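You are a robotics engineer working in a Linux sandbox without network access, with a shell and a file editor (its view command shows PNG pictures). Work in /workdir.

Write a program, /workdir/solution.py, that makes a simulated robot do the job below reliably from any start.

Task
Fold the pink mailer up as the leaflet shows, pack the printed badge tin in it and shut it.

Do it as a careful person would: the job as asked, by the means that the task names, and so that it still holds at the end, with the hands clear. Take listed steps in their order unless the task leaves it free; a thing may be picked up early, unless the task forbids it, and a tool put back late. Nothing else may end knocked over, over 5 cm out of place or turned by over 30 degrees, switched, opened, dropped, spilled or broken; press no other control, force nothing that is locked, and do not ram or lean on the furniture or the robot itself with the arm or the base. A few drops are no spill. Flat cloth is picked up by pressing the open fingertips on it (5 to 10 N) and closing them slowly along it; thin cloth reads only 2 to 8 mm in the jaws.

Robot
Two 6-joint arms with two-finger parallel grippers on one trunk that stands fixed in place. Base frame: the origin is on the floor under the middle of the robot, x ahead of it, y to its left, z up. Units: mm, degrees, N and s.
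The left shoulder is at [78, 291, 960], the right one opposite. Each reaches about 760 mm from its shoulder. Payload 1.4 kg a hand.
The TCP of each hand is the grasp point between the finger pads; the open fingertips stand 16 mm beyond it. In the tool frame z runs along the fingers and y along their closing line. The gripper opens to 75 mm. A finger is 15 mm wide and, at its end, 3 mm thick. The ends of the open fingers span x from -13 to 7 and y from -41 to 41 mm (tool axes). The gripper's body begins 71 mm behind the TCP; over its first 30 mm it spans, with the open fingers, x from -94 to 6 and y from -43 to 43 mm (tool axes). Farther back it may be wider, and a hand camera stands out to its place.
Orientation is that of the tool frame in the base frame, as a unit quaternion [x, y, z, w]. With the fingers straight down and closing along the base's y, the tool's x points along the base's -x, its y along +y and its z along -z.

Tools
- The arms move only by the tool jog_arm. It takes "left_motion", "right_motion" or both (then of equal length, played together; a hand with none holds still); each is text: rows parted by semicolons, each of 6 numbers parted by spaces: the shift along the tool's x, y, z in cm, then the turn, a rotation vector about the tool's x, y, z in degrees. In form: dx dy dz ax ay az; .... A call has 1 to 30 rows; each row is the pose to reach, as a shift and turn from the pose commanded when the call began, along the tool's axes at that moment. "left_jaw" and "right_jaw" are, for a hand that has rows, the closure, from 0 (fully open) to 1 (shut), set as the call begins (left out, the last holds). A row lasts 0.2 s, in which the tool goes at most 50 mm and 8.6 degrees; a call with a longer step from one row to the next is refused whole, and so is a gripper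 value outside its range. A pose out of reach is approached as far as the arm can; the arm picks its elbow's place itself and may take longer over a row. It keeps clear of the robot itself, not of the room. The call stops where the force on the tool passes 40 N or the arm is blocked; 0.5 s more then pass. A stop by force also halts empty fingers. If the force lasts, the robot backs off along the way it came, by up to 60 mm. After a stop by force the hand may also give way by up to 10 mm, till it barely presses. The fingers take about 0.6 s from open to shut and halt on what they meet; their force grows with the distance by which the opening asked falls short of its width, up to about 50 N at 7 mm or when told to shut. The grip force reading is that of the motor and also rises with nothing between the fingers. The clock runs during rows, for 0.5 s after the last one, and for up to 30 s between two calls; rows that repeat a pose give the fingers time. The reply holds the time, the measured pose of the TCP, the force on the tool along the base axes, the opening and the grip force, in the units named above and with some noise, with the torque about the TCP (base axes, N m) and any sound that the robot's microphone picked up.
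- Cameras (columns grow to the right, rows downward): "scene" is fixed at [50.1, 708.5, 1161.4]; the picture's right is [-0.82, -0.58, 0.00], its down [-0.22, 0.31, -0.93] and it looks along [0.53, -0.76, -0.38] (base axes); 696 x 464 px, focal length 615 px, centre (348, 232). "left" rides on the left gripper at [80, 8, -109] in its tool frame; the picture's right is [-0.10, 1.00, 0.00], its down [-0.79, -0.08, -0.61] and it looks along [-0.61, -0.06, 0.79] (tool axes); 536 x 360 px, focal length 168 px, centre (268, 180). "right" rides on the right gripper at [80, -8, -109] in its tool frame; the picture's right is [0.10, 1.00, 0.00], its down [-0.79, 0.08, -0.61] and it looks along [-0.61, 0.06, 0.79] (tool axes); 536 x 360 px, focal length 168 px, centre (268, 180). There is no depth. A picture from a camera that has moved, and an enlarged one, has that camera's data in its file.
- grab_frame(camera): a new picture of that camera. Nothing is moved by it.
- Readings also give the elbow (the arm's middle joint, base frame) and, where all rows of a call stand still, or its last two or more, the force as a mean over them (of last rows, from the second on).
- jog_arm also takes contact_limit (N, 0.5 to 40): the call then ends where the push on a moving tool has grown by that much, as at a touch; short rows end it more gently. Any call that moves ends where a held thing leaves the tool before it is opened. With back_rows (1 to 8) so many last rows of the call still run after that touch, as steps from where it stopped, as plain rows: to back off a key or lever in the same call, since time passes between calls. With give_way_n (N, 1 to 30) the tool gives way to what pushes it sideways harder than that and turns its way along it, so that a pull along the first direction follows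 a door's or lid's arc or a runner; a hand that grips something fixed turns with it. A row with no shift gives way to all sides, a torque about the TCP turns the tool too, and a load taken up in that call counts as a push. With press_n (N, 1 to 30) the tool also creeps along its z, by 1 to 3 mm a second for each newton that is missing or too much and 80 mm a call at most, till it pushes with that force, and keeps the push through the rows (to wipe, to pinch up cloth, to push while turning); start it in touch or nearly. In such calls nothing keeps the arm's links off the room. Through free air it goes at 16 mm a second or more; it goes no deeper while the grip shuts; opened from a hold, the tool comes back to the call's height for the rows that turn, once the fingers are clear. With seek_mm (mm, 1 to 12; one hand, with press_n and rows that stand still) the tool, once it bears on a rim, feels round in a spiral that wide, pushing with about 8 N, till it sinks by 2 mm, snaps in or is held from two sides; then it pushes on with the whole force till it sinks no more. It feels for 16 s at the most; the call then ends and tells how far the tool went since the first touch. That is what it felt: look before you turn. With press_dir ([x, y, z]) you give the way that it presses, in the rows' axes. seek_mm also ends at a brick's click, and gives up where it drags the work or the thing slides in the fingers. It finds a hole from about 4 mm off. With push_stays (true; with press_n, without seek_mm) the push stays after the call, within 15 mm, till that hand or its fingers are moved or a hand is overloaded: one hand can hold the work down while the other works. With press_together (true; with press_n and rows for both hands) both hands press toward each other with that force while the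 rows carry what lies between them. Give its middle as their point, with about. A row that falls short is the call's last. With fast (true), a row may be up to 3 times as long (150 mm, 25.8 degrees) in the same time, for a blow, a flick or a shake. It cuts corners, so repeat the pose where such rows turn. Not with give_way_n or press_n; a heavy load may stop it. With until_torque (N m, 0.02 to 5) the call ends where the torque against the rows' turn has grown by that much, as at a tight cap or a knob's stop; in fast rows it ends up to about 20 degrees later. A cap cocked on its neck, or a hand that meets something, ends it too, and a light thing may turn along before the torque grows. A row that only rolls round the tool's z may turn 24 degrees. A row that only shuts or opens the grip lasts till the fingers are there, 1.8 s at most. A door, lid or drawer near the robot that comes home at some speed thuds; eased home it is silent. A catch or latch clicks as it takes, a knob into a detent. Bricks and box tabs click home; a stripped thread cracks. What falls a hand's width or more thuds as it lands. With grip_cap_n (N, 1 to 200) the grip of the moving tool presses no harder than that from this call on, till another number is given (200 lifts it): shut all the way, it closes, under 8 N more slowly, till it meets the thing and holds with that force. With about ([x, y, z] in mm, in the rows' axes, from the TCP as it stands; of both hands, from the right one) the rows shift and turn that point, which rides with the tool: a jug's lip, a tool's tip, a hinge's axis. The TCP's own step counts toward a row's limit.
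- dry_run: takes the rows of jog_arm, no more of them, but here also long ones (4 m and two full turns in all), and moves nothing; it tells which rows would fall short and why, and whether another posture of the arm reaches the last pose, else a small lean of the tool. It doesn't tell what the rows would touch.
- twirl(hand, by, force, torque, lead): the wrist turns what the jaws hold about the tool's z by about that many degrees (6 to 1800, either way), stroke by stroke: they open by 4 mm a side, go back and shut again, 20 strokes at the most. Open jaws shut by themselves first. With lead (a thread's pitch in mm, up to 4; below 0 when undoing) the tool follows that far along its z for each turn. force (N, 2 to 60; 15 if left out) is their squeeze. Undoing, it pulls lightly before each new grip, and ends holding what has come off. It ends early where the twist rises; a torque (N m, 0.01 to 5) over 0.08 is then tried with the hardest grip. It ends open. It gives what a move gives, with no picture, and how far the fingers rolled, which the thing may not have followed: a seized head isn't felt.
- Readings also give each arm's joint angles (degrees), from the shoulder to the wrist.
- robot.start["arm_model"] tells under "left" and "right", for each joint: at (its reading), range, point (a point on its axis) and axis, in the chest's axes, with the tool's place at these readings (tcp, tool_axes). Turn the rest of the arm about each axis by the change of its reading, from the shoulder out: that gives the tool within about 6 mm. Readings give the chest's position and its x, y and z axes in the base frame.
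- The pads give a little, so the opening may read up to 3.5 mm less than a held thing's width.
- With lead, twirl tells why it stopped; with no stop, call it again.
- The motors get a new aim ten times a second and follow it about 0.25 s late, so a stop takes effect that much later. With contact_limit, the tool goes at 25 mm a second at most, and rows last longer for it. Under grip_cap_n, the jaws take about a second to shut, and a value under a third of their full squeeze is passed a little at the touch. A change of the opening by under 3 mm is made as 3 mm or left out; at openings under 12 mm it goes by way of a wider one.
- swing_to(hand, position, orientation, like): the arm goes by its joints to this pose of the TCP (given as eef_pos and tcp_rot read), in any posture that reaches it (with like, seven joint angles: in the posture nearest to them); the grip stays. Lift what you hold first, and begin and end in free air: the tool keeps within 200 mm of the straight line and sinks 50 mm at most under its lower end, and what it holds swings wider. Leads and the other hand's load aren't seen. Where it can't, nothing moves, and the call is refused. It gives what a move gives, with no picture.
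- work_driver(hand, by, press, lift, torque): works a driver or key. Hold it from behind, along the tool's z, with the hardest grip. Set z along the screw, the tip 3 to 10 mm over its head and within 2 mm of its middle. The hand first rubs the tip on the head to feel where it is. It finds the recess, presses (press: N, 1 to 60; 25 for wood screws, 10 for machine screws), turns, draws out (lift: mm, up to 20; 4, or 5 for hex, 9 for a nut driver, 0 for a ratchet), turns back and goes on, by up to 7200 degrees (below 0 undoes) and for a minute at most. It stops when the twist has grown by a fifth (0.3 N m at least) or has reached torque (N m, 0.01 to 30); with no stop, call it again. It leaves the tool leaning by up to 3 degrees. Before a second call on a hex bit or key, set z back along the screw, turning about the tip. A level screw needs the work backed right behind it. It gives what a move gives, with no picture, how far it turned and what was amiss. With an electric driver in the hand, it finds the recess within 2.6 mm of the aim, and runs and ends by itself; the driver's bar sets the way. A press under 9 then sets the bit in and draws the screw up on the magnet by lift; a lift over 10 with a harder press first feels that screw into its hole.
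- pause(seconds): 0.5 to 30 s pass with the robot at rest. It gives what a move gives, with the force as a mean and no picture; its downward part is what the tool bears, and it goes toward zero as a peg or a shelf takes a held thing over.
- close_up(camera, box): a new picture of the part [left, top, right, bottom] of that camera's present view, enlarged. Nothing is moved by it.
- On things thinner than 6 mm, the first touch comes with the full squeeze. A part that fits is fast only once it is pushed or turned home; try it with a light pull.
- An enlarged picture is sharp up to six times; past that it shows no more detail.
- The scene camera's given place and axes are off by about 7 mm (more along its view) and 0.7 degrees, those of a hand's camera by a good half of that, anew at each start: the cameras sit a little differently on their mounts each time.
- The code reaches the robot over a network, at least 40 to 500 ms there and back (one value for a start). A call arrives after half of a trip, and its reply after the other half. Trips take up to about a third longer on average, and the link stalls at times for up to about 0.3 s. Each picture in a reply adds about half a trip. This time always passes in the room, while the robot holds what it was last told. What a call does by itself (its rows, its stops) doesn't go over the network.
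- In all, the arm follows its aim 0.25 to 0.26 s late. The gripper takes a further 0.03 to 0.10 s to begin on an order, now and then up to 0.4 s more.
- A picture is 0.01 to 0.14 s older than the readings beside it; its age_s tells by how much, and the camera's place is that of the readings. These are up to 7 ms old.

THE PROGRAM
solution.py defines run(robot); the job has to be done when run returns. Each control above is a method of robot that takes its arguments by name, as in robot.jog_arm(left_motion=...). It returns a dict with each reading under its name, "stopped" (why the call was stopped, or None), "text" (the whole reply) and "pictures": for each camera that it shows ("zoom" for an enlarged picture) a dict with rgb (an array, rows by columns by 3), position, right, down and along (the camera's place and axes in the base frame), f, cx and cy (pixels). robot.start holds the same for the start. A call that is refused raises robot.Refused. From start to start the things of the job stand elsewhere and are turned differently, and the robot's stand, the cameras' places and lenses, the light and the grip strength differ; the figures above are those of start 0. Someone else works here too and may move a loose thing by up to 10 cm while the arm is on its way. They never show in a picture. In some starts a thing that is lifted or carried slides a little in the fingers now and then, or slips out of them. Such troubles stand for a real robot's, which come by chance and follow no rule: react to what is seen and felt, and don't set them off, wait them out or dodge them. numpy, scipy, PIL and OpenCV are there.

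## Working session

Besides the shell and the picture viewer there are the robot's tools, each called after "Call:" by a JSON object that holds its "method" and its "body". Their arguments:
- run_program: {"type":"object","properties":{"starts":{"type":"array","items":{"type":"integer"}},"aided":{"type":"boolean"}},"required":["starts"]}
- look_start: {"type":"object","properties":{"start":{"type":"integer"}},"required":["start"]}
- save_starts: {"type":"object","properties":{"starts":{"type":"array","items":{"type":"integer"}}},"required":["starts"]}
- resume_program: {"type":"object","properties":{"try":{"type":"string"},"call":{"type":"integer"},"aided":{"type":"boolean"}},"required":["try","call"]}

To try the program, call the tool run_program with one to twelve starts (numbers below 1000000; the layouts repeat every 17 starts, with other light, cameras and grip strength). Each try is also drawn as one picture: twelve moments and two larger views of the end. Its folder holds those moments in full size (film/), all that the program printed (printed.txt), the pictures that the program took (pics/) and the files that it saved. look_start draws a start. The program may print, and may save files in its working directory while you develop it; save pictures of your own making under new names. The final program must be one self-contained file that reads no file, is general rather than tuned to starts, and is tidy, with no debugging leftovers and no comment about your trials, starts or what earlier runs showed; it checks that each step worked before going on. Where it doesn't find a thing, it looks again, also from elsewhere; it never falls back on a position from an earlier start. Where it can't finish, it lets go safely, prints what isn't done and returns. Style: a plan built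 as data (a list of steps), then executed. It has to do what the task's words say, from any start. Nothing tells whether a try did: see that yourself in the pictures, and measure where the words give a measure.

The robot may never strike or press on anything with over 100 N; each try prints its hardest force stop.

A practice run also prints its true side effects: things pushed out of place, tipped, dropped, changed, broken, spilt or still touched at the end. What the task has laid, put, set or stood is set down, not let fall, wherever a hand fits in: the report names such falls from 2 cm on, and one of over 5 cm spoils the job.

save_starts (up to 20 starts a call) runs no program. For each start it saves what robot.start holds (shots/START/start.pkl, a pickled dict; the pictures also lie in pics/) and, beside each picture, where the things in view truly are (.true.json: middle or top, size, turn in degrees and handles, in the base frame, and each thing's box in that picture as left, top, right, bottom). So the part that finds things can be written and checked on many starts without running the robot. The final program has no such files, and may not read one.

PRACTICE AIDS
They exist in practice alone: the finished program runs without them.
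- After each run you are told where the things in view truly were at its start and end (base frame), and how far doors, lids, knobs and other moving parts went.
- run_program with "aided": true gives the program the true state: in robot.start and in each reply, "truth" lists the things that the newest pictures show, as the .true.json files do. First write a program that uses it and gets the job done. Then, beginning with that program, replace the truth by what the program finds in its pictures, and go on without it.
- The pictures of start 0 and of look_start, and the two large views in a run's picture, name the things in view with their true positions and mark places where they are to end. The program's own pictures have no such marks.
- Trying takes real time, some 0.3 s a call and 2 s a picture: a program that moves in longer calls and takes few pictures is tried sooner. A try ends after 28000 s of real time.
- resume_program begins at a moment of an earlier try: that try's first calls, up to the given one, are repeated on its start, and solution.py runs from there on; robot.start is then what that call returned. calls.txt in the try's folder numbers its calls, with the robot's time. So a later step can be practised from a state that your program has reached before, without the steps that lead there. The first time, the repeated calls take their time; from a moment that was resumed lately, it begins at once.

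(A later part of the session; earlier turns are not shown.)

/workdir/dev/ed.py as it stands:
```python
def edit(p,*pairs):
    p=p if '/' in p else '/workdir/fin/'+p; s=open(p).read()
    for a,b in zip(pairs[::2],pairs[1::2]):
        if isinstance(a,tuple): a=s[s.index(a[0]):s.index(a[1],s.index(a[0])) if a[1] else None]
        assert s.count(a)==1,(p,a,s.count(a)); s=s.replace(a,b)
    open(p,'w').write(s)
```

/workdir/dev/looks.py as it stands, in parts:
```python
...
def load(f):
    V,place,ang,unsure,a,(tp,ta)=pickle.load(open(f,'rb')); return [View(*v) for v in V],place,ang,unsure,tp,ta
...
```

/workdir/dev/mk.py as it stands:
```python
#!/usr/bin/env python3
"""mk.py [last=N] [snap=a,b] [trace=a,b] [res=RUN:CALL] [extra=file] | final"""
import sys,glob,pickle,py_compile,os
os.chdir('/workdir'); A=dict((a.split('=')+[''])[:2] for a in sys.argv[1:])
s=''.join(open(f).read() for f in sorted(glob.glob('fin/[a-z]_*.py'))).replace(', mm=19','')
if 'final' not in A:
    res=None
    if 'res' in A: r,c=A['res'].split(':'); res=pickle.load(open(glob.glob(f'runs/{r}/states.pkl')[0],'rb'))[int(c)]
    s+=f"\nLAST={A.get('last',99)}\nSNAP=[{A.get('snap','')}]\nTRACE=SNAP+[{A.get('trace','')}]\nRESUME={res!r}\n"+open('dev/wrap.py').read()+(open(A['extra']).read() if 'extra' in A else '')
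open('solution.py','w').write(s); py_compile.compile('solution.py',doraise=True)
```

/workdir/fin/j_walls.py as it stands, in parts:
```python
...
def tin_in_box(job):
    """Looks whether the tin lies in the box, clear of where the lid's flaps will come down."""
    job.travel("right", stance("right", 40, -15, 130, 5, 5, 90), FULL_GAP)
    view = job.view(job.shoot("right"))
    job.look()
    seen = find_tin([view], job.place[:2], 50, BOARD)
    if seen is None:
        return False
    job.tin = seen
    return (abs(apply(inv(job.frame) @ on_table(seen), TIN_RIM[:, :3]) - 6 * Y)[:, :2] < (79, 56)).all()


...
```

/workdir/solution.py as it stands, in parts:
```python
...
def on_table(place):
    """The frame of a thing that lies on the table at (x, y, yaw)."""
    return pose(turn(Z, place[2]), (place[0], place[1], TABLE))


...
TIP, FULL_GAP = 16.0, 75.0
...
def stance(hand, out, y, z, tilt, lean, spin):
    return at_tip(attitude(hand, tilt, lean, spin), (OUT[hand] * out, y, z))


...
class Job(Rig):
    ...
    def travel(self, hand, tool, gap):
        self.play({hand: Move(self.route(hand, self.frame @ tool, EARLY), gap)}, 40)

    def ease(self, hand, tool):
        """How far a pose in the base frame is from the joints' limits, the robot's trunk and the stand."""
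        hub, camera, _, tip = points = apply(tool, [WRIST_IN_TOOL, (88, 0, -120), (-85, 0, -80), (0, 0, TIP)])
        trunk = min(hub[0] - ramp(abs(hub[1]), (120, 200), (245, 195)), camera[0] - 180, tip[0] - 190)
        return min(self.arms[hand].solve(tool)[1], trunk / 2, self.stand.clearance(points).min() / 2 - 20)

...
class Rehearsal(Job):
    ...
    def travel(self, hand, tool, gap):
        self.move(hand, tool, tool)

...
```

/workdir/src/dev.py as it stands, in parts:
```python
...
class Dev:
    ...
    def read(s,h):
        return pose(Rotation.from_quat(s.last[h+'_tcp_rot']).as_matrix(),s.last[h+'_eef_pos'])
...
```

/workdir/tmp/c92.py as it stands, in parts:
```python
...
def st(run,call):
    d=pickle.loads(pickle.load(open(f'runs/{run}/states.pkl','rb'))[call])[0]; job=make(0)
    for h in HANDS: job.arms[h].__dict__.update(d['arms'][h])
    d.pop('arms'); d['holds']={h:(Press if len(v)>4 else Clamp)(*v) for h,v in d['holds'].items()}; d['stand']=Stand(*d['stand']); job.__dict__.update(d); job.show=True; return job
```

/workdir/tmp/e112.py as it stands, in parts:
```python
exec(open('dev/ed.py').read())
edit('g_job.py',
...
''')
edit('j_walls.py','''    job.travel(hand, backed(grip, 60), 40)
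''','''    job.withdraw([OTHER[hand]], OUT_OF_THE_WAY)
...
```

Call:
{"method": "run_program", "body": {"starts": [106,98,1704,96], "aided": true}}

```text
start 106: the program ran to its end; ended at 1451 s after 617 calls; force stops 0; side effects: shop mailer front is still touched; picture: runs/080_start106/film.png
truly, at the start (base frame, mm): pink mailer middle [369.0, 231.0, 741.0], turned 35.0 degrees; printed badge tin middle [361.0, -168.0, 752.0], turned 177.0 degrees; pink mailer inside top [366.0, 234.0, 743.0], turned 35.0 degrees; pink mailer left front ear middle [321.0, 98.0, 741.0], turned to -0.0 degrees (shut 90.0, open 0.0); pink mailer left inner wall middle [222.0, 128.0, 741.0], turned to 0.0 degrees (shut 90.0, open 0.0); pink mailer left wall top middle [246.0, 145.0, 741.0], turned to 0.0 degrees (shut 90.0, open 0.0); pink mailer back wall middle [321.0, 299.0, 741.0], turned to -0.0 degrees (shut 90.0, open 0.0); pink mailer left outer wall middle [270.0, 162.0, 741.0], turned to -0.0 degrees (shut 90.0, open 0.0); pink mailer lid middle [275.0, 366.0, 741.0], turned to -0.0 degrees (shut 90.0, open 0.0); pink mailer left back ear middle [228.0, 232.0, 741.0], turned to 0.0 degrees (shut 90.0, open 0.0); pink mailer right back ear middle [416.0, 363.0, 741.0], turned to 0.0 degrees (shut 90.0, open 0.0); pink mailer left lid wing middle [191.0, 309.0, 741.0], turned to 0.0 degrees (shut 90.0, open 0.0); pink mailer right lid wing middle [357.0, 424.0, 741.0], turned to 0.0 degrees (shut 90.0, open 0.0); pink mailer tuck flap middle [230.0, 429.0, 741.0], turned to -0.0 degrees (shut 90.0, open 0.0); pink mailer right outer wall middle [467.0, 299.0, 741.0], turned to -0.0 degrees (shut 90.0, open 0.0); pink mailer front wall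 middle [416.0, 163.0, 741.0], turned to 0.0 degrees (shut 90.0, open 0.0)
truly, at the end (base frame, mm): pink mailer middle [385.0, 39.0, 741.0], turned -83.0 degrees; printed badge tin middle [389.0, 41.0, 755.0], turned 96.0 degrees; pink mailer inside top [389.0, 39.0, 743.0], turned -83.0 degrees; pink mailer front wall middle [329.0, 32.0, 768.0], turned to 90.3 degrees (shut 90.0, open 0.0); pink mailer right inner wall middle [395.0, -47.0, 768.0], turned to 89.0 degrees (shut 90.0, open 0.0); pink mailer right wall top middle [395.0, -51.0, 795.0], turned to 90.2 degrees (shut 90.0, open 0.0); pink mailer right outer wall middle [396.0, -54.0, 768.0], turned to 89.5 degrees (shut 90.0, open 0.0); pink mailer left lid wing middle [415.0, 134.0, 851.0], turned to 62.8 degrees (shut 90.0, open 0.0); pink mailer right back ear middle [427.0, -47.0, 767.0], turned to 89.5 degrees (shut 90.0, open 0.0); pink mailer left wall top middle [374.0, 129.0, 795.0], turned to 89.8 degrees (shut 90.0, open 0.0); pink mailer back wall middle [441.0, 46.0, 768.0], turned to 89.6 degrees (shut 90.0, open 0.0); pink mailer left inner wall middle [374.0, 125.0, 769.0], turned to 89.5 degrees (shut 90.0, open 0.0); pink mailer left outer wall middle [374.0, 132.0, 768.0], turned to 89.5 degrees (shut 90.0, open 0.0); pink mailer tuck flap middle [447.0, 46.0, 927.0], turned to -4.1 degrees (shut 90.0, open 0.0); pink mailer lid middle [443.0, 46.0, 849.0], turned to -1.4 degrees (shut 90.0, open 0.0); pink mailer right lid wing middle [454.0, -55.0, 851.0], turned to 1.1 degrees (shut 90.0, open 0.0)
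truly, parts that move: pink mailer left front ear turns from 90 (shut) to 0 (open) degrees: -0 at the start, -32.7 to 172 on the way, 89.5 at the end; pink mailer left inner wall turns from 90 (shut) to 0 (open) degrees: 0 at the start, 0 to 110 on the way, 89.5 at the end; pink mailer left wall top turns from 90 (shut) to 0 (open) degrees: 0 at the start, -0.2 to 98.3 on the way, 89.8 at the end; pink mailer back wall turns from 90 (shut) to 0 (open) degrees: -0 at the start, -0 to 147.8 on the way, 89.6 at the end; pink mailer left outer wall turns from 90 (shut) to 0 (open) degrees: -0 at the start, -0 to 90.5 on the way, 89.5 at the end; pink mailer lid turns from 90 (shut) to 0 (open) degrees: -0 at the start, -3.3 to 8 on the way, -1.4 at the end; pink mailer left back ear turns from 90 (shut) to 0 (open) degrees: 0 at the start, -28.2 to 171.2 on the way, 89.5 at the end; pink mailer right back ear turns from 90 (shut) to 0 (open) degrees: 0 at the start, -27.9 to 172 on the way, 89.5 at the end

start 98: the program ran to its end; ended at 1220 s after 526 calls; force stops 0; side effects: shop mailer front is still touched; picture: runs/080_start98/film.png
truly, at the start (base frame, mm): pink mailer middle [420.0, 148.0, 741.0], turned -98.0 degrees; printed badge tin middle [464.0, -148.0, 752.0], turned -80.0 degrees; pink mailer inside top [424.0, 148.0, 743.0], turned -98.0 degrees; pink mailer left front ear middle [356.0, 273.0, 741.0], turned to -0.0 degrees (shut 90.0, open 0.0); pink mailer front wall middle [338.0, 160.0, 741.0], turned to 0.0 degrees (shut 90.0, open 0.0); pink mailer left outer wall middle [437.0, 267.0, 741.0], turned to -0.0 degrees (shut 90.0, open 0.0); pink mailer left wall top middle [441.0, 297.0, 741.0], turned to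 0.0 degrees (shut 90.0, open 0.0); pink mailer left inner wall middle [446.0, 326.0, 741.0], turned to 0.0 degrees (shut 90.0, open 0.0); pink mailer right front ear middle [323.0, 46.0, 741.0], turned to -0.0 degrees (shut 90.0, open 0.0); pink mailer left back ear middle [517.0, 250.0, 741.0], turned to 0.0 degrees (shut 90.0, open 0.0); pink mailer back wall middle [503.0, 136.0, 741.0], turned to -0.0 degrees (shut 90.0, open 0.0); pink mailer right outer wall middle [403.0, 29.0, 741.0], turned to -0.0 degrees (shut 90.0, open 0.0); pink mailer right wall top middle [399.0, 0.0, 741.0], turned to 0.0 degrees (shut 90.0, open 0.0); pink mailer right back ear middle [485.0, 23.0, 741.0], turned to 0.0 degrees (shut 90.0, open 0.0); pink mailer right inner wall middle [395.0, -29.0, 741.0], turned to 0.0 degrees (shut 90.0, open 0.0); pink mailer left lid wing middle [599.0, 225.0, 741.0], turned to 0.0 degrees (shut 90.0, open 0.0)
truly, at the end (base frame, mm): pink mailer middle [377.0, 35.0, 741.0], turned -84.0 degrees; printed badge tin middle [382.0, 37.0, 755.0], turned -84.0 degrees; pink mailer inside top [381.0, 35.0, 743.0], turned -84.0 degrees; pink mailer front wall middle [321.0, 29.0, 768.0], turned to 90.0 degrees (shut 90.0, open 0.0); pink mailer right inner wall middle [387.0, -51.0, 769.0], turned to 89.4 degrees (shut 90.0, open 0.0); pink mailer right wall top middle [387.0, -55.0, 795.0], turned to 89.8 degrees (shut 90.0, open 0.0); pink mailer right outer wall middle [387.0, -58.0, 768.0], turned to 89.5 degrees (shut 90.0, open 0.0); pink mailer left lid wing middle [409.0, 129.0, 851.0], turned to 63.3 degrees (shut 90.0, open 0.0); pink mailer left wall top middle [368.0, 125.0, 795.0], turned to 89.9 degrees (shut 90.0, open 0.0); pink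 mailer back wall middle [434.0, 41.0, 768.0], turned to 89.5 degrees (shut 90.0, open 0.0); pink mailer left inner wall middle [368.0, 121.0, 769.0], turned to 89.4 degrees (shut 90.0, open 0.0); pink mailer left outer wall middle [368.0, 128.0, 768.0], turned to 89.5 degrees (shut 90.0, open 0.0); pink mailer tuck flap middle [439.0, 41.0, 927.0], turned to -3.8 degrees (shut 90.0, open 0.0); pink mailer lid middle [435.0, 41.0, 849.0], turned to -0.8 degrees (shut 90.0, open 0.0); pink mailer right lid wing middle [446.0, -60.0, 851.0], turned to -0.0 degrees (shut 90.0, open 0.0); mailer leaflet middle [776.0, 25.0, 873.0], turned -103.0 degrees
truly, parts that move: pink mailer left front ear turns from 90 (shut) to 0 (open) degrees: -0 at the start, -43.7 to 172 on the way, 89.5 at the end; pink mailer front wall turns from 90 (shut) to 0 (open) degrees: 0 at the start, 0 to 151 on the way, 90 at the end; pink mailer left outer wall turns from 90 (shut) to 0 (open) degrees: -0 at the start, -0 to 90.5 on the way, 89.5 at the end; pink mailer left wall top turns from 90 (shut) to 0 (open) degrees: 0 at the start, 0 to 98.4 on the way, 89.9 at the end; pink mailer left inner wall turns from 90 (shut) to 0 (open) degrees: 0 at the start, 0 to 107 on the way, 89.4 at the end; pink mailer right front ear turns from 90 (shut) to 0 (open) degrees: -0 at the start, -43.3 to 172 on the way, 89.5 at the end; pink mailer left back ear turns from 90 (shut) to 0 (open) degrees: 0 at the start, -30.4 to 170 on the way, 89.5 at the end; pink mailer back wall turns from 90 (shut) to 0 (open) degrees: -0 at the start, -0 to 148.2 on the way, 89.5 at the end

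start 1704: the program ran to its end; ended at 1331 s after 612 calls; force stops 0; side effects: shop mailer front is still touched; picture: runs/080_start1704/film.png
truly, at the start (base frame, mm): pink mailer middle [369.0, 231.0, 741.0], turned 35.0 degrees; printed badge tin middle [361.0, -168.0, 752.0], turned 177.0 degrees; pink mailer inside top [366.0, 234.0, 743.0], turned 35.0 degrees; pink mailer left front ear middle [321.0, 98.0, 741.0], turned to -0.0 degrees (shut 90.0, open 0.0); pink mailer left inner wall middle [222.0, 128.0, 741.0], turned to 0.0 degrees (shut 90.0, open 0.0); pink mailer left wall top middle [246.0, 145.0, 741.0], turned to 0.0 degrees (shut 90.0, open 0.0); pink mailer back wall middle [321.0, 299.0, 741.0], turned to -0.0 degrees (shut 90.0, open 0.0); pink mailer left outer wall middle [270.0, 162.0, 741.0], turned to -0.0 degrees (shut 90.0, open 0.0); pink mailer left back ear middle [228.0, 232.0, 741.0], turned to 0.0 degrees (shut 90.0, open 0.0); pink mailer lid middle [275.0, 366.0, 741.0], turned to -0.0 degrees (shut 90.0, open 0.0); pink mailer left lid wing middle [191.0, 309.0, 741.0], turned to 0.0 degrees (shut 90.0, open 0.0); pink mailer tuck flap middle [230.0, 429.0, 741.0], turned to -0.0 degrees (shut 90.0, open 0.0); pink mailer front wall middle [416.0, 163.0, 741.0], turned to 0.0 degrees (shut 90.0, open 0.0); pink mailer right lid wing middle [357.0, 424.0, 741.0], turned to 0.0 degrees (shut 90.0, open 0.0); pink mailer right back ear middle [416.0, 363.0, 741.0], turned to 0.0 degrees (shut 90.0, open 0.0); pink mailer right outer wall middle [467.0, 299.0, 741.0], turned to -0.0 degrees (shut 90.0, open 0.0)
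truly, at the end (base frame, mm): pink mailer middle [383.0, 38.0, 741.0], turned -83.0 degrees; printed badge tin middle [388.0, 41.0, 755.0], turned 97.0 degrees; pink mailer inside top [387.0, 38.0, 743.0], turned -83.0 degrees; pink mailer front wall middle [327.0, 31.0, 768.0], turned to 90.2 degrees (shut 90.0, open 0.0); pink mailer right inner wall middle [394.0, -48.0, 769.0], turned to 89.5 degrees (shut 90.0, open 0.0); pink mailer right outer wall middle [395.0, -55.0, 768.0], turned to 89.5 degrees (shut 90.0, open 0.0); pink mailer right wall top middle [394.0, -52.0, 795.0], turned to 89.8 degrees (shut 90.0, open 0.0); pink mailer left lid wing middle [413.0, 133.0, 851.0], turned to 62.7 degrees (shut 90.0, open 0.0); pink mailer left wall top middle [373.0, 127.0, 795.0], turned to 89.8 degrees (shut 90.0, open 0.0); pink mailer back wall middle [440.0, 45.0, 768.0], turned to 89.7 degrees (shut 90.0, open 0.0); pink mailer left inner wall middle [373.0, 124.0, 769.0], turned to 89.4 degrees (shut 90.0, open 0.0); pink mailer left outer wall middle [372.0, 131.0, 768.0], turned to 89.5 degrees (shut 90.0, open 0.0); pink mailer tuck flap middle [446.0, 45.0, 927.0], turned to -6.2 degrees (shut 90.0, open 0.0); pink mailer lid middle [441.0, 45.0, 849.0], turned to -1.2 degrees (shut 90.0, open 0.0); pink mailer right lid wing middle [453.0, -56.0, 851.0], turned to 1.1 degrees (shut 90.0, open 0.0); mailer leaflet middle [658.0, 223.0, 873.0], turned -100.0 degrees
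truly, parts that move: pink mailer left front ear turns from 90 (shut) to 0 (open) degrees: -0 at the start, -36.8 to 172 on the way, 89.5 at the end; pink mailer left inner wall turns from 90 (shut) to 0 (open) degrees: 0 at the start, 0 to 107.6 on the way, 89.4 at the end; pink mailer left wall top turns from 90 (shut) to 0 (open) degrees: 0 at the start, 0 to 98.3 on the way, 89.8 at the end; pink mailer back wall turns from 90 (shut) to 0 (open) degrees: -0 at the start, -0 to 148.9 on the way, 89.7 at the end; pink mailer left outer wall turns from 90 (shut) to 0 (open) degrees: -0 at the start, -10.3 to 90.5 on the way, 89.5 at the end; pink mailer left back ear turns from 90 (shut) to 0 (open) degrees: 0 at the start, -27.9 to 169.8 on the way, 89.5 at the end; pink mailer lid turns from 90 (shut) to 0 (open) degrees: -0 at the start, -2.8 to 7.9 on the way, -1.2 at the end; pink mailer left lid wing turns from 90 (shut) to 0 (open) degrees: 0 at the start, -1.9 to 120.8 on the way, 62.7 at the end

start 96: the program ran to its end; ended at 1284 s after 620 calls; force stops 0; side effects: shop mailer front is still touched; picture: runs/080_start96/film.png
truly, at the start (base frame, mm): pink mailer middle [480.0, 286.0, 741.0], turned 61.0 degrees; printed badge tin middle [523.0, -117.0, 752.0], turned -58.0 degrees; pink mailer inside top [477.0, 288.0, 743.0], turned 61.0 degrees; pink mailer left lid wing middle [286.0, 278.0, 741.0], turned to 0.0 degrees (shut 90.0, open 0.0); pink mailer lid middle [336.0, 366.0, 741.0], turned to -0.0 degrees (shut 90.0, open 0.0); pink mailer back wall middle [407.0, 326.0, 741.0], turned to -0.0 degrees (shut 90.0, open 0.0); pink mailer left back ear middle [353.0, 225.0, 741.0], turned to 0.0 degrees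 (shut 90.0, open 0.0); pink mailer tuck flap middle [268.0, 403.0, 741.0], turned to -0.0 degrees (shut 90.0, open 0.0); pink mailer left outer wall middle [422.0, 181.0, 741.0], turned to -0.0 degrees (shut 90.0, open 0.0); pink mailer right lid wing middle [384.0, 455.0, 741.0], turned to 0.0 degrees (shut 90.0, open 0.0); pink mailer left wall top middle [408.0, 155.0, 741.0], turned to 0.0 degrees (shut 90.0, open 0.0); pink mailer right back ear middle [464.0, 426.0, 741.0], turned to 0.0 degrees (shut 90.0, open 0.0); pink mailer left inner wall middle [394.0, 129.0, 741.0], turned to 0.0 degrees (shut 90.0, open 0.0); pink mailer right outer wall middle [538.0, 391.0, 741.0], turned to -0.0 degrees (shut 90.0, open 0.0); pink mailer front wall middle [553.0, 246.0, 741.0], turned to 0.0 degrees (shut 90.0, open 0.0); pink mailer left front ear middle [496.0, 146.0, 741.0], turned to -0.0 degrees (shut 90.0, open 0.0)
truly, at the end (base frame, mm): pink mailer middle [381.0, 39.0, 741.0], turned -84.0 degrees; printed badge tin middle [386.0, 49.0, 755.0], turned -84.0 degrees; pink mailer inside top [385.0, 39.0, 743.0], turned -84.0 degrees; pink mailer front wall middle [325.0, 33.0, 768.0], turned to 90.2 degrees (shut 90.0, open 0.0); pink mailer right inner wall middle [390.0, -47.0, 768.0], turned to 89.2 degrees (shut 90.0, open 0.0); pink mailer right wall top middle [391.0, -51.0, 795.0], turned to 90.1 degrees (shut 90.0, open 0.0); pink mailer right outer wall middle [391.0, -54.0, 768.0], turned to 89.5 degrees (shut 90.0, open 0.0); pink mailer left lid wing middle [412.0, 134.0, 851.0], turned to 62.8 degrees (shut 90.0, open 0.0); pink mailer right back ear middle [422.0, -47.0, 767.0], turned to 89.5 degrees (shut 90.0, open 0.0); pink mailer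 left wall top middle [371.0, 129.0, 795.0], turned to 90.1 degrees (shut 90.0, open 0.0); pink mailer back wall middle [437.0, 45.0, 768.0], turned to 89.5 degrees (shut 90.0, open 0.0); pink mailer left inner wall middle [371.0, 125.0, 768.0], turned to 89.1 degrees (shut 90.0, open 0.0); pink mailer left outer wall middle [371.0, 132.0, 768.0], turned to 89.5 degrees (shut 90.0, open 0.0); pink mailer tuck flap middle [443.0, 46.0, 927.0], turned to -4.7 degrees (shut 90.0, open 0.0); pink mailer lid middle [439.0, 45.0, 849.0], turned to -1.1 degrees (shut 90.0, open 0.0); pink mailer right lid wing middle [450.0, -55.0, 851.0], turned to 0.6 degrees (shut 90.0, open 0.0)
truly, parts that move: pink mailer left lid wing turns from 90 (shut) to 0 (open) degrees: 0 at the start, 0 to 121.3 on the way, 62.8 at the end; pink mailer lid turns from 90 (shut) to 0 (open) degrees: -0 at the start, -1.5 to 7.2 on the way, -1.1 at the end; pink mailer back wall turns from 90 (shut) to 0 (open) degrees: -0 at the start, -0 to 148 on the way, 89.5 at the end; pink mailer left back ear turns from 90 (shut) to 0 (open) degrees: 0 at the start, -27.9 to 170.4 on the way, 89.5 at the end; pink mailer tuck flap turns from 90 (shut) to 0 (open) degrees: -0 at the start, -17.3 to -0 on the way, -4.7 at the end; pink mailer left outer wall turns from 90 (shut) to 0 (open) degrees: -0 at the start, -0 to 90.5 on the way, 89.5 at the end; pink mailer right lid wing turns from 90 (shut) to 0 (open) degrees: 0 at the start, 0 to 3.5 on the way, 0.6 at the end; pink mailer left wall top turns from 90 (shut) to 0 (open) degrees: 0 at the start, 0 to 98.5 on the way, 90.1 at the end
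```

```bash
cd /workdir && for s in 106 98 1704 96; do echo "== $s"; grep -h "SETBACK\|GAVE" runs/080_start$s/log.txt | cut -c1-170; done; sed -n '/STEP 22/,/STEP 23/p' runs/080_start98/log.txt | cut -c1-150; python3 dev/mk.py final && awk 'length>120' solution.py; cp solution.py tmp/final_081.py; rm -rf tmp/fin_081; cp -r fin tmp/fin_081
```

```text
== 106
[541] SETBACK withdraw+3 the tin is not seen to lie in the box
== 98
[452] SETBACK withdraw+3 the tin is not seen to lie in the box
== 1704
[536] SETBACK withdraw+3 the tin is not seen to lie in the box
== 96
[492] SETBACK withdraw+3 the tin is not seen to lie in the box
[541] SETBACK withdraw+3 the tin is not seen to lie in the box
[567] SETBACK withdraw+3 the tin is out of reach
[425] STEP 22 pack the tin t=1012
[427] tin [ 463. -291.  -90.] ([456.0, -291.0, 752.0], -90.0)
[452]   look[(0.16), (0.18), (0.82)] [410. 189. -91.] err [ 8.  3. -0.]  tuck=1 lt=90 li=90
[452] tin None ([405.0, 42.0, 752.0], -88.0)
[452] SETBACK withdraw+3 the tin is not seen to lie in the box
[470]   look[(0.91)] [410. 189. -91.] err [ 8.  3. -0.]  
[471]     tin_in_box+2 r aim [ 40. -15. 130.] err [ 39. -24. -14.] push [0. 0. 0.] gap 74.8
[478]   look[(0.91)] [410. 190. -91.] err [ 8.  4. -0.]  
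[478] tin None ([405.0, 42.0, 752.0], -88.0)
[480] tin [412.  47. -88.] ([405.0, 42.0, 752.0], -88.0)
[492]     tin_in_box+2 r aim [ 40. -15. 130.] err [ 41. -27. -14.] push [0. 0. 0.] gap 75.0
[499]   look[(0.96)] [412. 189. -90.] err [8. 4. 0.]  
[499] tin [417. 198. -90.] ([408.0, 187.0, 755.0], -91.0)
[500] STEP 23 bring the left wing within reach t=1163
```

```bash
cd /workdir && sed -n '/STEP 22/,/STEP 23/p' runs/080_start96/log.txt | cut -c1-150; ls runs/080_start96/tin*.pkl; python3 - <<'E'
import pickle,glob,numpy as np
from PIL import Image
fs=sorted(glob.glob('/workdir/runs/080_start96/tin*.pkl'))[-3:]
Image.fromarray(np.hstack([pickle.load(open(f,'rb'))[0][0][0]['rgb'] for f in fs])).save('/workdir/tmp/t96.png')
E
```

```text
[465] STEP 22 pack the tin t=1014
[467] tin [ 539. -266.  -90.] ([535.0, -260.0, 752.0], -90.0)
[492]   look[(0.16), (0.15), (0.8)] [413. 184. -88.] err [ 7. -2. -0.]  lo=90 lt=90 li=90
[492] tin None ([412.0, 43.0, 752.0], -87.0)
[492] SETBACK withdraw+3 the tin is not seen to lie in the box
[510]   look[(0.87)] [412. 185. -88.] err [ 6. -1. -0.]  
[511]     tin_in_box+2 r aim [ 40. -15. 130.] err [ 36. -26. -18.] push [0. 0. 0.] gap 74.9
[518]   look[(0.88)] [412. 185. -88.] err [ 6. -1. -0.]  
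[518] tin None ([412.0, 43.0, 752.0], -87.0)
[520] tin [418.  35. -88.] ([412.0, 43.0, 752.0], -87.0)
[522] tin [418.  36. -88.] ([412.0, 43.0, 752.0], -87.0)
[534]     tin_in_box+2 r aim [ 40. -15. 130.] err [ 29. -22.  10.] push [0. 0. 0.] gap 74.8
[541]   look[(0.94)] [414. 183. -87.] err [ 6. -1. -0.]  
[541] tin [432. 236. -82.] ([413.0, 194.0, 755.0], -87.0)
[541] SETBACK withdraw+3 the tin is not seen to lie in the box
[559]   look[(0.93)] [414. 183. -87.] err [ 6. -1. -0.]  
[560]     tin_in_box+2 r aim [ 40. -15. 130.] err [ 38. -29. -29.] push [0. 0. 0.] gap 75.0
[567]   look[(0.93)] [414. 183. -87.] err [ 6. -1. -0.]  
[567] tin None ([413.0, 194.0, 755.0], -87.0)
[567] SETBACK withdraw+3 the tin is out of reach
[585]   look[(0.93)] [414. 183. -87.] err [ 6. -1. -0.]  
[586]     tin_in_box+2 r aim [ 40. -15. 130.] err [ 36. -30. -21.] push [0. 0. 0.] gap 75.0
[593]   look[(0.93)] [414. 183. -87.] err [ 6. -1. -0.]  
[593] tin [419. 200. -86.] ([413.0, 194.0, 755.0], -87.0)
[594] STEP 23 bring the left wing within reach t=1233
runs/080_start96/tin024.pkl
runs/080_start96/tin034.pkl
runs/080_start96/tin467.pkl
runs/080_start96/tin492.pkl
runs/080_start96/tin518.pkl
runs/080_start96/tin520.pkl
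runs/080_start96/tin522.pkl
runs/080_start96/tin541.pkl
runs/080_start96/tin567.pkl
runs/080_start96/tin593.pkl
```

View /workdir/tmp/t96.png

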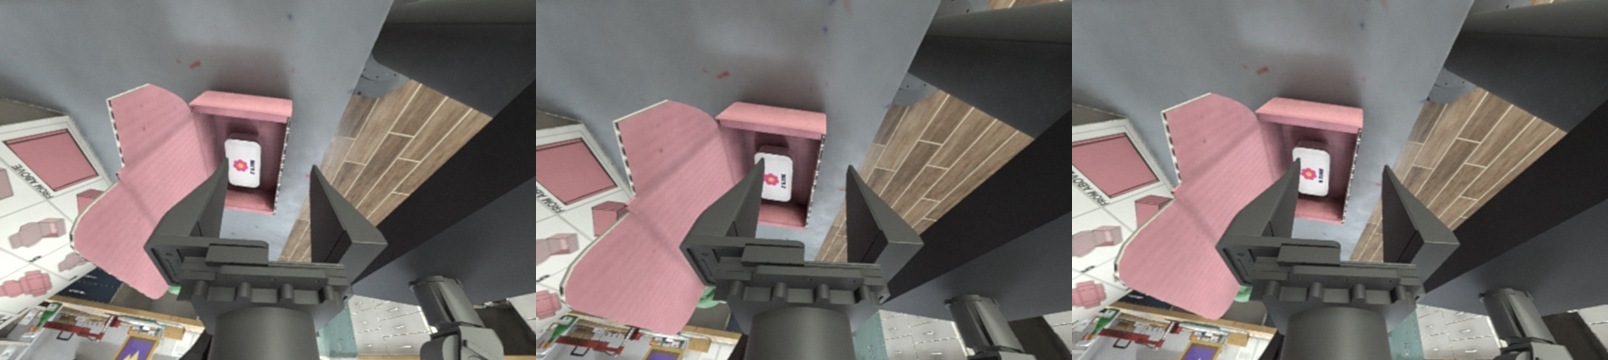

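```bash
cd /workdir && python3 - <<'E'
exec(open('dev/ed.py').read())
edit('j_walls.py','''    job.travel("right", stance("right", 40, -15, 130, 5, 5, 90), FULL_GAP)
''','''    lookouts = [stance("right", 40, -15, 130, tilt, 5, 90) for tilt in (5, 20, 35)]
    job.travel("right", max(lookouts, key=lambda tool: min(job.ease("right", job.frame @ tool), 8)), FULL_GAP)
''')
E
python3 dev/mk.py final; cat > tmp/c127.py <<'E'
exec(open('tmp/c92.py').read())
job=st('078_start106',22)
for p in ((400,40,-90),(415,50,-87),(414,120,-87),(414,185,-87)): print(p,[round(job.ease('right',on_table(p)@stance('right',40,-15,130,t,5,90))) for t in (5,20,35)])
E
python3 tmp/c127.py; timeout 500 python3 dev/mock.py 2 2>&1 | tail -3; python3 dev/mk.py final && awk 'length>120' solution.py; cp solution.py tmp/final_081.py; rm -rf tmp/fin_081; cp -r fin tmp/fin_081; grep -c "PX\|pickle\|truth" solution.py
```

```text
(400, 40, -90) [27, 44, 60]
(415, 50, -87) [24, 41, 56]
(414, 120, -87) [0, 24, 47]
(414, 185, -87) [-24, 1, 26]
The mailer is folded, packed and shut.
[array([0.00334348, 0.00029764]), array([0.00879995, 0.00052382])]
mock ok t=1278 calls=571
0
```

Call:
{"method": "run_program", "body": {"starts": [115,116,117,118,119,120,121,122,123,124,125,126]}}

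```text
start 115: the program ran to its end; ended at 1537 s after 612 calls; force stops 0; side effects: none; picture: runs/081_start115/film.png
truly, at the start (base frame, mm): pink mailer middle [420.0, 148.0, 741.0], turned -98.0 degrees; printed badge tin middle [464.0, -148.0, 752.0], turned -80.0 degrees; pink mailer inside top [424.0, 147.0, 743.0], turned -98.0 degrees; pink mailer front wall middle [338.0, 160.0, 741.0], turned to 0.0 degrees (shut 90.0, open 0.0); pink mailer right front ear middle [323.0, 46.0, 741.0], turned to -0.0 degrees (shut 90.0, open 0.0); pink mailer left front ear middle [356.0, 273.0, 741.0], turned to -0.0 degrees (shut 90.0, open 0.0); pink mailer right outer wall middle [403.0, 29.0, 741.0], turned to -0.0 degrees (shut 90.0, open 0.0); pink mailer left outer wall middle [437.0, 267.0, 741.0], turned to -0.0 degrees (shut 90.0, open 0.0); pink mailer right wall top middle [399.0, 0.0, 741.0], turned to 0.0 degrees (shut 90.0, open 0.0); pink mailer left wall top middle [442.0, 296.0, 741.0], turned to 0.0 degrees (shut 90.0, open 0.0); pink mailer back wall middle [503.0, 136.0, 741.0], turned to -0.0 degrees (shut 90.0, open 0.0); pink mailer right inner wall middle [395.0, -29.0, 741.0], turned to 0.0 degrees (shut 90.0, open 0.0); pink mailer left inner wall middle [446.0, 325.0, 741.0], turned to 0.0 degrees (shut 90.0, open 0.0); pink mailer right back ear middle [485.0, 23.0, 741.0], turned to 0.0 degrees (shut 90.0, open 0.0); pink mailer left back ear middle [517.0, 250.0, 741.0], turned to 0.0 degrees (shut 90.0, open 0.0); pink mailer lid middle [583.0, 125.0, 741.0], turned to -0.0 degrees (shut 90.0, open 0.0)
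truly, at the end (base frame, mm): pink mailer right wall top middle [369.0, -89.0, 795.0], turned to 89.7 degrees (shut 90.0, open 0.0); pink mailer left wall top middle [388.0, 90.0, 795.0], turned to 89.7 degrees (shut 90.0, open 0.0); pink mailer right outer wall middle [368.0, -93.0, 768.0], turned to 89.5 degrees (shut 90.0, open 0.0); pink mailer left outer wall middle [389.0, 93.0, 768.0], turned to 89.5 degrees (shut 90.0, open 0.0); pink mailer right inner wall middle [369.0, -85.0, 769.0], turned to 89.5 degrees (shut 90.0, open 0.0); pink mailer right lid wing middle [370.0, -79.0, 773.0], turned to 97.7 degrees (shut 90.0, open 0.0); pink mailer left inner wall middle [388.0, 86.0, 769.0], turned to 89.5 degrees (shut 90.0, open 0.0); pink mailer lid middle [379.0, 0.0, 792.0], turned to 91.2 degrees (shut 90.0, open 0.0); pink mailer front wall middle [322.0, 7.0, 768.0], turned to 89.4 degrees (shut 90.0, open 0.0)
truly, parts that move: pink mailer front wall turns from 90 (shut) to 0 (open) degrees: 0 at the start, 0 to 151.3 on the way, 89.4 at the end; pink mailer right front ear turns from 90 (shut) to 0 (open) degrees: -0 at the start, -44.6 to 172 on the way, 89.5 at the end; pink mailer left front ear turns from 90 (shut) to 0 (open) degrees: -0 at the start, -45 to 172 on the way, 89.5 at the end; pink mailer right outer wall turns from 90 (shut) to 0 (open) degrees: -0 at the start, -0 to 90.5 on the way, 89.5 at the end; pink mailer left outer wall turns from 90 (shut) to 0 (open) degrees: -0 at the start, -0 to 90.5 on the way, 89.5 at the end; pink mailer right wall top turns from 90 (shut) to 0 (open) degrees: 0 at the start, -0.3 to 98.1 on the way, 89.7 at the end; pink mailer left wall top turns from 90 (shut) to 0 (open) degrees: 0 at the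 start, 0 to 98.3 on the way, 89.7 at the end; pink mailer back wall turns from 90 (shut) to 0 (open) degrees: -0 at the start, -0 to 148.5 on the way, 91 at the end
The mailer is folded, packed and shut.

start 116: the program ran to its end; ended at 1385 s after 574 calls; force stops 0; side effects: none; picture: runs/081_start116/film.png
truly, at the start (base frame, mm): pink mailer middle [470.0, 161.0, 741.0], turned -76.0 degrees; printed badge tin middle [520.0, -170.0, 752.0], turned 20.0 degrees; pink mailer inside top [474.0, 162.0, 743.0], turned -76.0 degrees; pink mailer left front ear middle [363.0, 252.0, 741.0], turned to -0.0 degrees (shut 90.0, open 0.0); pink mailer front wall middle [390.0, 141.0, 741.0], turned to 0.0 degrees (shut 90.0, open 0.0); pink mailer left outer wall middle [441.0, 277.0, 741.0], turned to -0.0 degrees (shut 90.0, open 0.0); pink mailer left wall top middle [434.0, 306.0, 741.0], turned to 0.0 degrees (shut 90.0, open 0.0); pink mailer left inner wall middle [427.0, 334.0, 741.0], turned to 0.0 degrees (shut 90.0, open 0.0); pink mailer right front ear middle [418.0, 30.0, 741.0], turned to -0.0 degrees (shut 90.0, open 0.0); pink mailer right outer wall middle [499.0, 44.0, 741.0], turned to -0.0 degrees (shut 90.0, open 0.0); pink mailer left back ear middle [522.0, 292.0, 741.0], turned to 0.0 degrees (shut 90.0, open 0.0); pink mailer back wall middle [551.0, 181.0, 741.0], turned to -0.0 degrees (shut 90.0, open 0.0); pink mailer right wall top middle [506.0, 15.0, 741.0], turned to 0.0 degrees (shut 90.0, open 0.0); pink mailer right inner wall middle [513.0, -13.0, 741.0], turned to 0.0 degrees (shut 90.0, open 0.0); pink mailer right back ear middle [577.0, 69.0, 741.0], turned to 0.0 degrees (shut 90.0, open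 0.0); pink mailer left lid wing middle [606.0, 299.0, 741.0], turned to 0.0 degrees (shut 90.0, open 0.0)
truly, at the end (base frame, mm): pink mailer right wall top middle [365.0, -92.0, 795.0], turned to 90.0 degrees (shut 90.0, open 0.0); pink mailer left wall top middle [379.0, 87.0, 795.0], turned to 90.1 degrees (shut 90.0, open 0.0); pink mailer right outer wall middle [365.0, -96.0, 768.0], turned to 89.5 degrees (shut 90.0, open 0.0); pink mailer left outer wall middle [380.0, 91.0, 768.0], turned to 89.5 degrees (shut 90.0, open 0.0); pink mailer right lid wing middle [366.0, -85.0, 773.0], turned to 89.5 degrees (shut 90.0, open 0.0); pink mailer right inner wall middle [366.0, -89.0, 768.0], turned to 89.2 degrees (shut 90.0, open 0.0); pink mailer left inner wall middle [379.0, 84.0, 768.0], turned to 89.1 degrees (shut 90.0, open 0.0); pink mailer lid middle [373.0, -3.0, 792.0], turned to 91.4 degrees (shut 90.0, open 0.0); pink mailer front wall middle [316.0, 2.0, 768.0], turned to 89.4 degrees (shut 90.0, open 0.0); pink mailer back wall middle [428.0, -7.0, 768.0], turned to 91.0 degrees (shut 90.0, open 0.0)
truly, parts that move: pink mailer left front ear turns from 90 (shut) to 0 (open) degrees: -0 at the start, -36.6 to 172 on the way, 89.5 at the end; pink mailer front wall turns from 90 (shut) to 0 (open) degrees: 0 at the start, 0 to 149 on the way, 89.4 at the end; pink mailer left outer wall turns from 90 (shut) to 0 (open) degrees: -0 at the start, -10 to 90.5 on the way, 89.5 at the end; pink mailer left wall top turns from 90 (shut) to 0 (open) degrees: 0 at the start, 0 to 98.6 on the way, 90.1 at the end; pink mailer left inner wall turns from 90 (shut) to 0 (open) degrees: 0 at the start, 0 to 108.8 on the way, 89.1 at the end; pink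 mailer right front ear turns from 90 (shut) to 0 (open) degrees: -0 at the start, -35.7 to 172 on the way, 89.5 at the end; pink mailer right outer wall turns from 90 (shut) to 0 (open) degrees: -0 at the start, -0 to 90.5 on the way, 89.5 at the end; pink mailer left back ear turns from 90 (shut) to 0 (open) degrees: 0 at the start, -27.9 to 171.2 on the way, 89.5 at the end
The mailer is folded, packed and shut.

start 117: the program ran to its end; ended at 1316 s after 602 calls; force stops 0; side effects: none; picture: runs/081_start117/film.png
truly, at the start (base frame, mm): pink mailer middle [419.0, 141.0, 741.0], turned -99.0 degrees; printed badge tin middle [426.0, -218.0, 752.0], turned -117.0 degrees; pink mailer inside top [423.0, 141.0, 743.0], turned -99.0 degrees; pink mailer left front ear middle [356.0, 267.0, 741.0], turned to -0.0 degrees (shut 90.0, open 0.0); pink mailer front wall middle [337.0, 154.0, 741.0], turned to 0.0 degrees (shut 90.0, open 0.0); pink mailer left outer wall middle [437.0, 260.0, 741.0], turned to -0.0 degrees (shut 90.0, open 0.0); pink mailer left wall top middle [442.0, 289.0, 741.0], turned to 0.0 degrees (shut 90.0, open 0.0); pink mailer left inner wall middle [447.0, 318.0, 741.0], turned to 0.0 degrees (shut 90.0, open 0.0); pink mailer left back ear middle [517.0, 242.0, 741.0], turned to 0.0 degrees (shut 90.0, open 0.0); pink mailer back wall middle [501.0, 128.0, 741.0], turned to -0.0 degrees (shut 90.0, open 0.0); pink mailer right front ear middle [320.0, 41.0, 741.0], turned to -0.0 degrees (shut 90.0, open 0.0); pink mailer right outer wall middle [400.0, 23.0, 741.0], turned to -0.0 degrees (shut 90.0, open 0.0); pink mailer right wall top middle [395.0, -7.0, 741.0], turned to 0.0 degrees (shut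 90.0, open 0.0); pink mailer right back ear middle [482.0, 15.0, 741.0], turned to 0.0 degrees (shut 90.0, open 0.0); pink mailer left lid wing middle [598.0, 215.0, 741.0], turned to 0.0 degrees (shut 90.0, open 0.0); pink mailer lid middle [581.0, 116.0, 741.0], turned to -0.0 degrees (shut 90.0, open 0.0)
truly, at the end (base frame, mm): pink mailer right wall top middle [376.0, -90.0, 795.0], turned to 89.7 degrees (shut 90.0, open 0.0); pink mailer left wall top middle [387.0, 91.0, 795.0], turned to 90.0 degrees (shut 90.0, open 0.0); pink mailer right outer wall middle [376.0, -93.0, 768.0], turned to 89.5 degrees (shut 90.0, open 0.0); pink mailer left outer wall middle [387.0, 94.0, 768.0], turned to 89.5 degrees (shut 90.0, open 0.0); pink mailer right lid wing middle [377.0, -82.0, 773.0], turned to 88.8 degrees (shut 90.0, open 0.0); pink mailer right inner wall middle [376.0, -86.0, 769.0], turned to 89.6 degrees (shut 90.0, open 0.0); pink mailer left inner wall middle [387.0, 87.0, 768.0], turned to 89.2 degrees (shut 90.0, open 0.0); pink mailer lid middle [382.0, 1.0, 792.0], turned to 91.3 degrees (shut 90.0, open 0.0); pink mailer front wall middle [325.0, 4.0, 768.0], turned to 89.4 degrees (shut 90.0, open 0.0)
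truly, parts that move: pink mailer left front ear turns from 90 (shut) to 0 (open) degrees: -0 at the start, -43.2 to 172 on the way, 89.5 at the end; pink mailer front wall turns from 90 (shut) to 0 (open) degrees: 0 at the start, 0 to 151 on the way, 89.4 at the end; pink mailer left outer wall turns from 90 (shut) to 0 (open) degrees: -0 at the start, -0 to 90.5 on the way, 89.5 at the end; pink mailer left wall top turns from 90 (shut) to 0 (open) degrees: 0 at the start, 0 to 98.5 on the way, 90 at the end; pink mailer left inner wall turns from 90 (shut) to 0 (open) degrees: 0 at the start, 0 to 105.9 on the way, 89.2 at the end; pink mailer left back ear turns from 90 (shut) to 0 (open) degrees: 0 at the start, -27.9 to 171.9 on the way, 89.5 at the end; pink mailer back wall turns from 90 (shut) to 0 (open) degrees: -0 at the start, -0 to 147.8 on the way, 91.1 at the end; pink mailer right front ear turns from 90 (shut) to 0 (open) degrees: -0 at the start, -42.8 to 172 on the way, 89.5 at the end
The mailer is folded, packed and shut.

start 118: the program ran to its end; ended at 1500 s after 620 calls; force stops 0; side effects: none; picture: runs/081_start118/film.png
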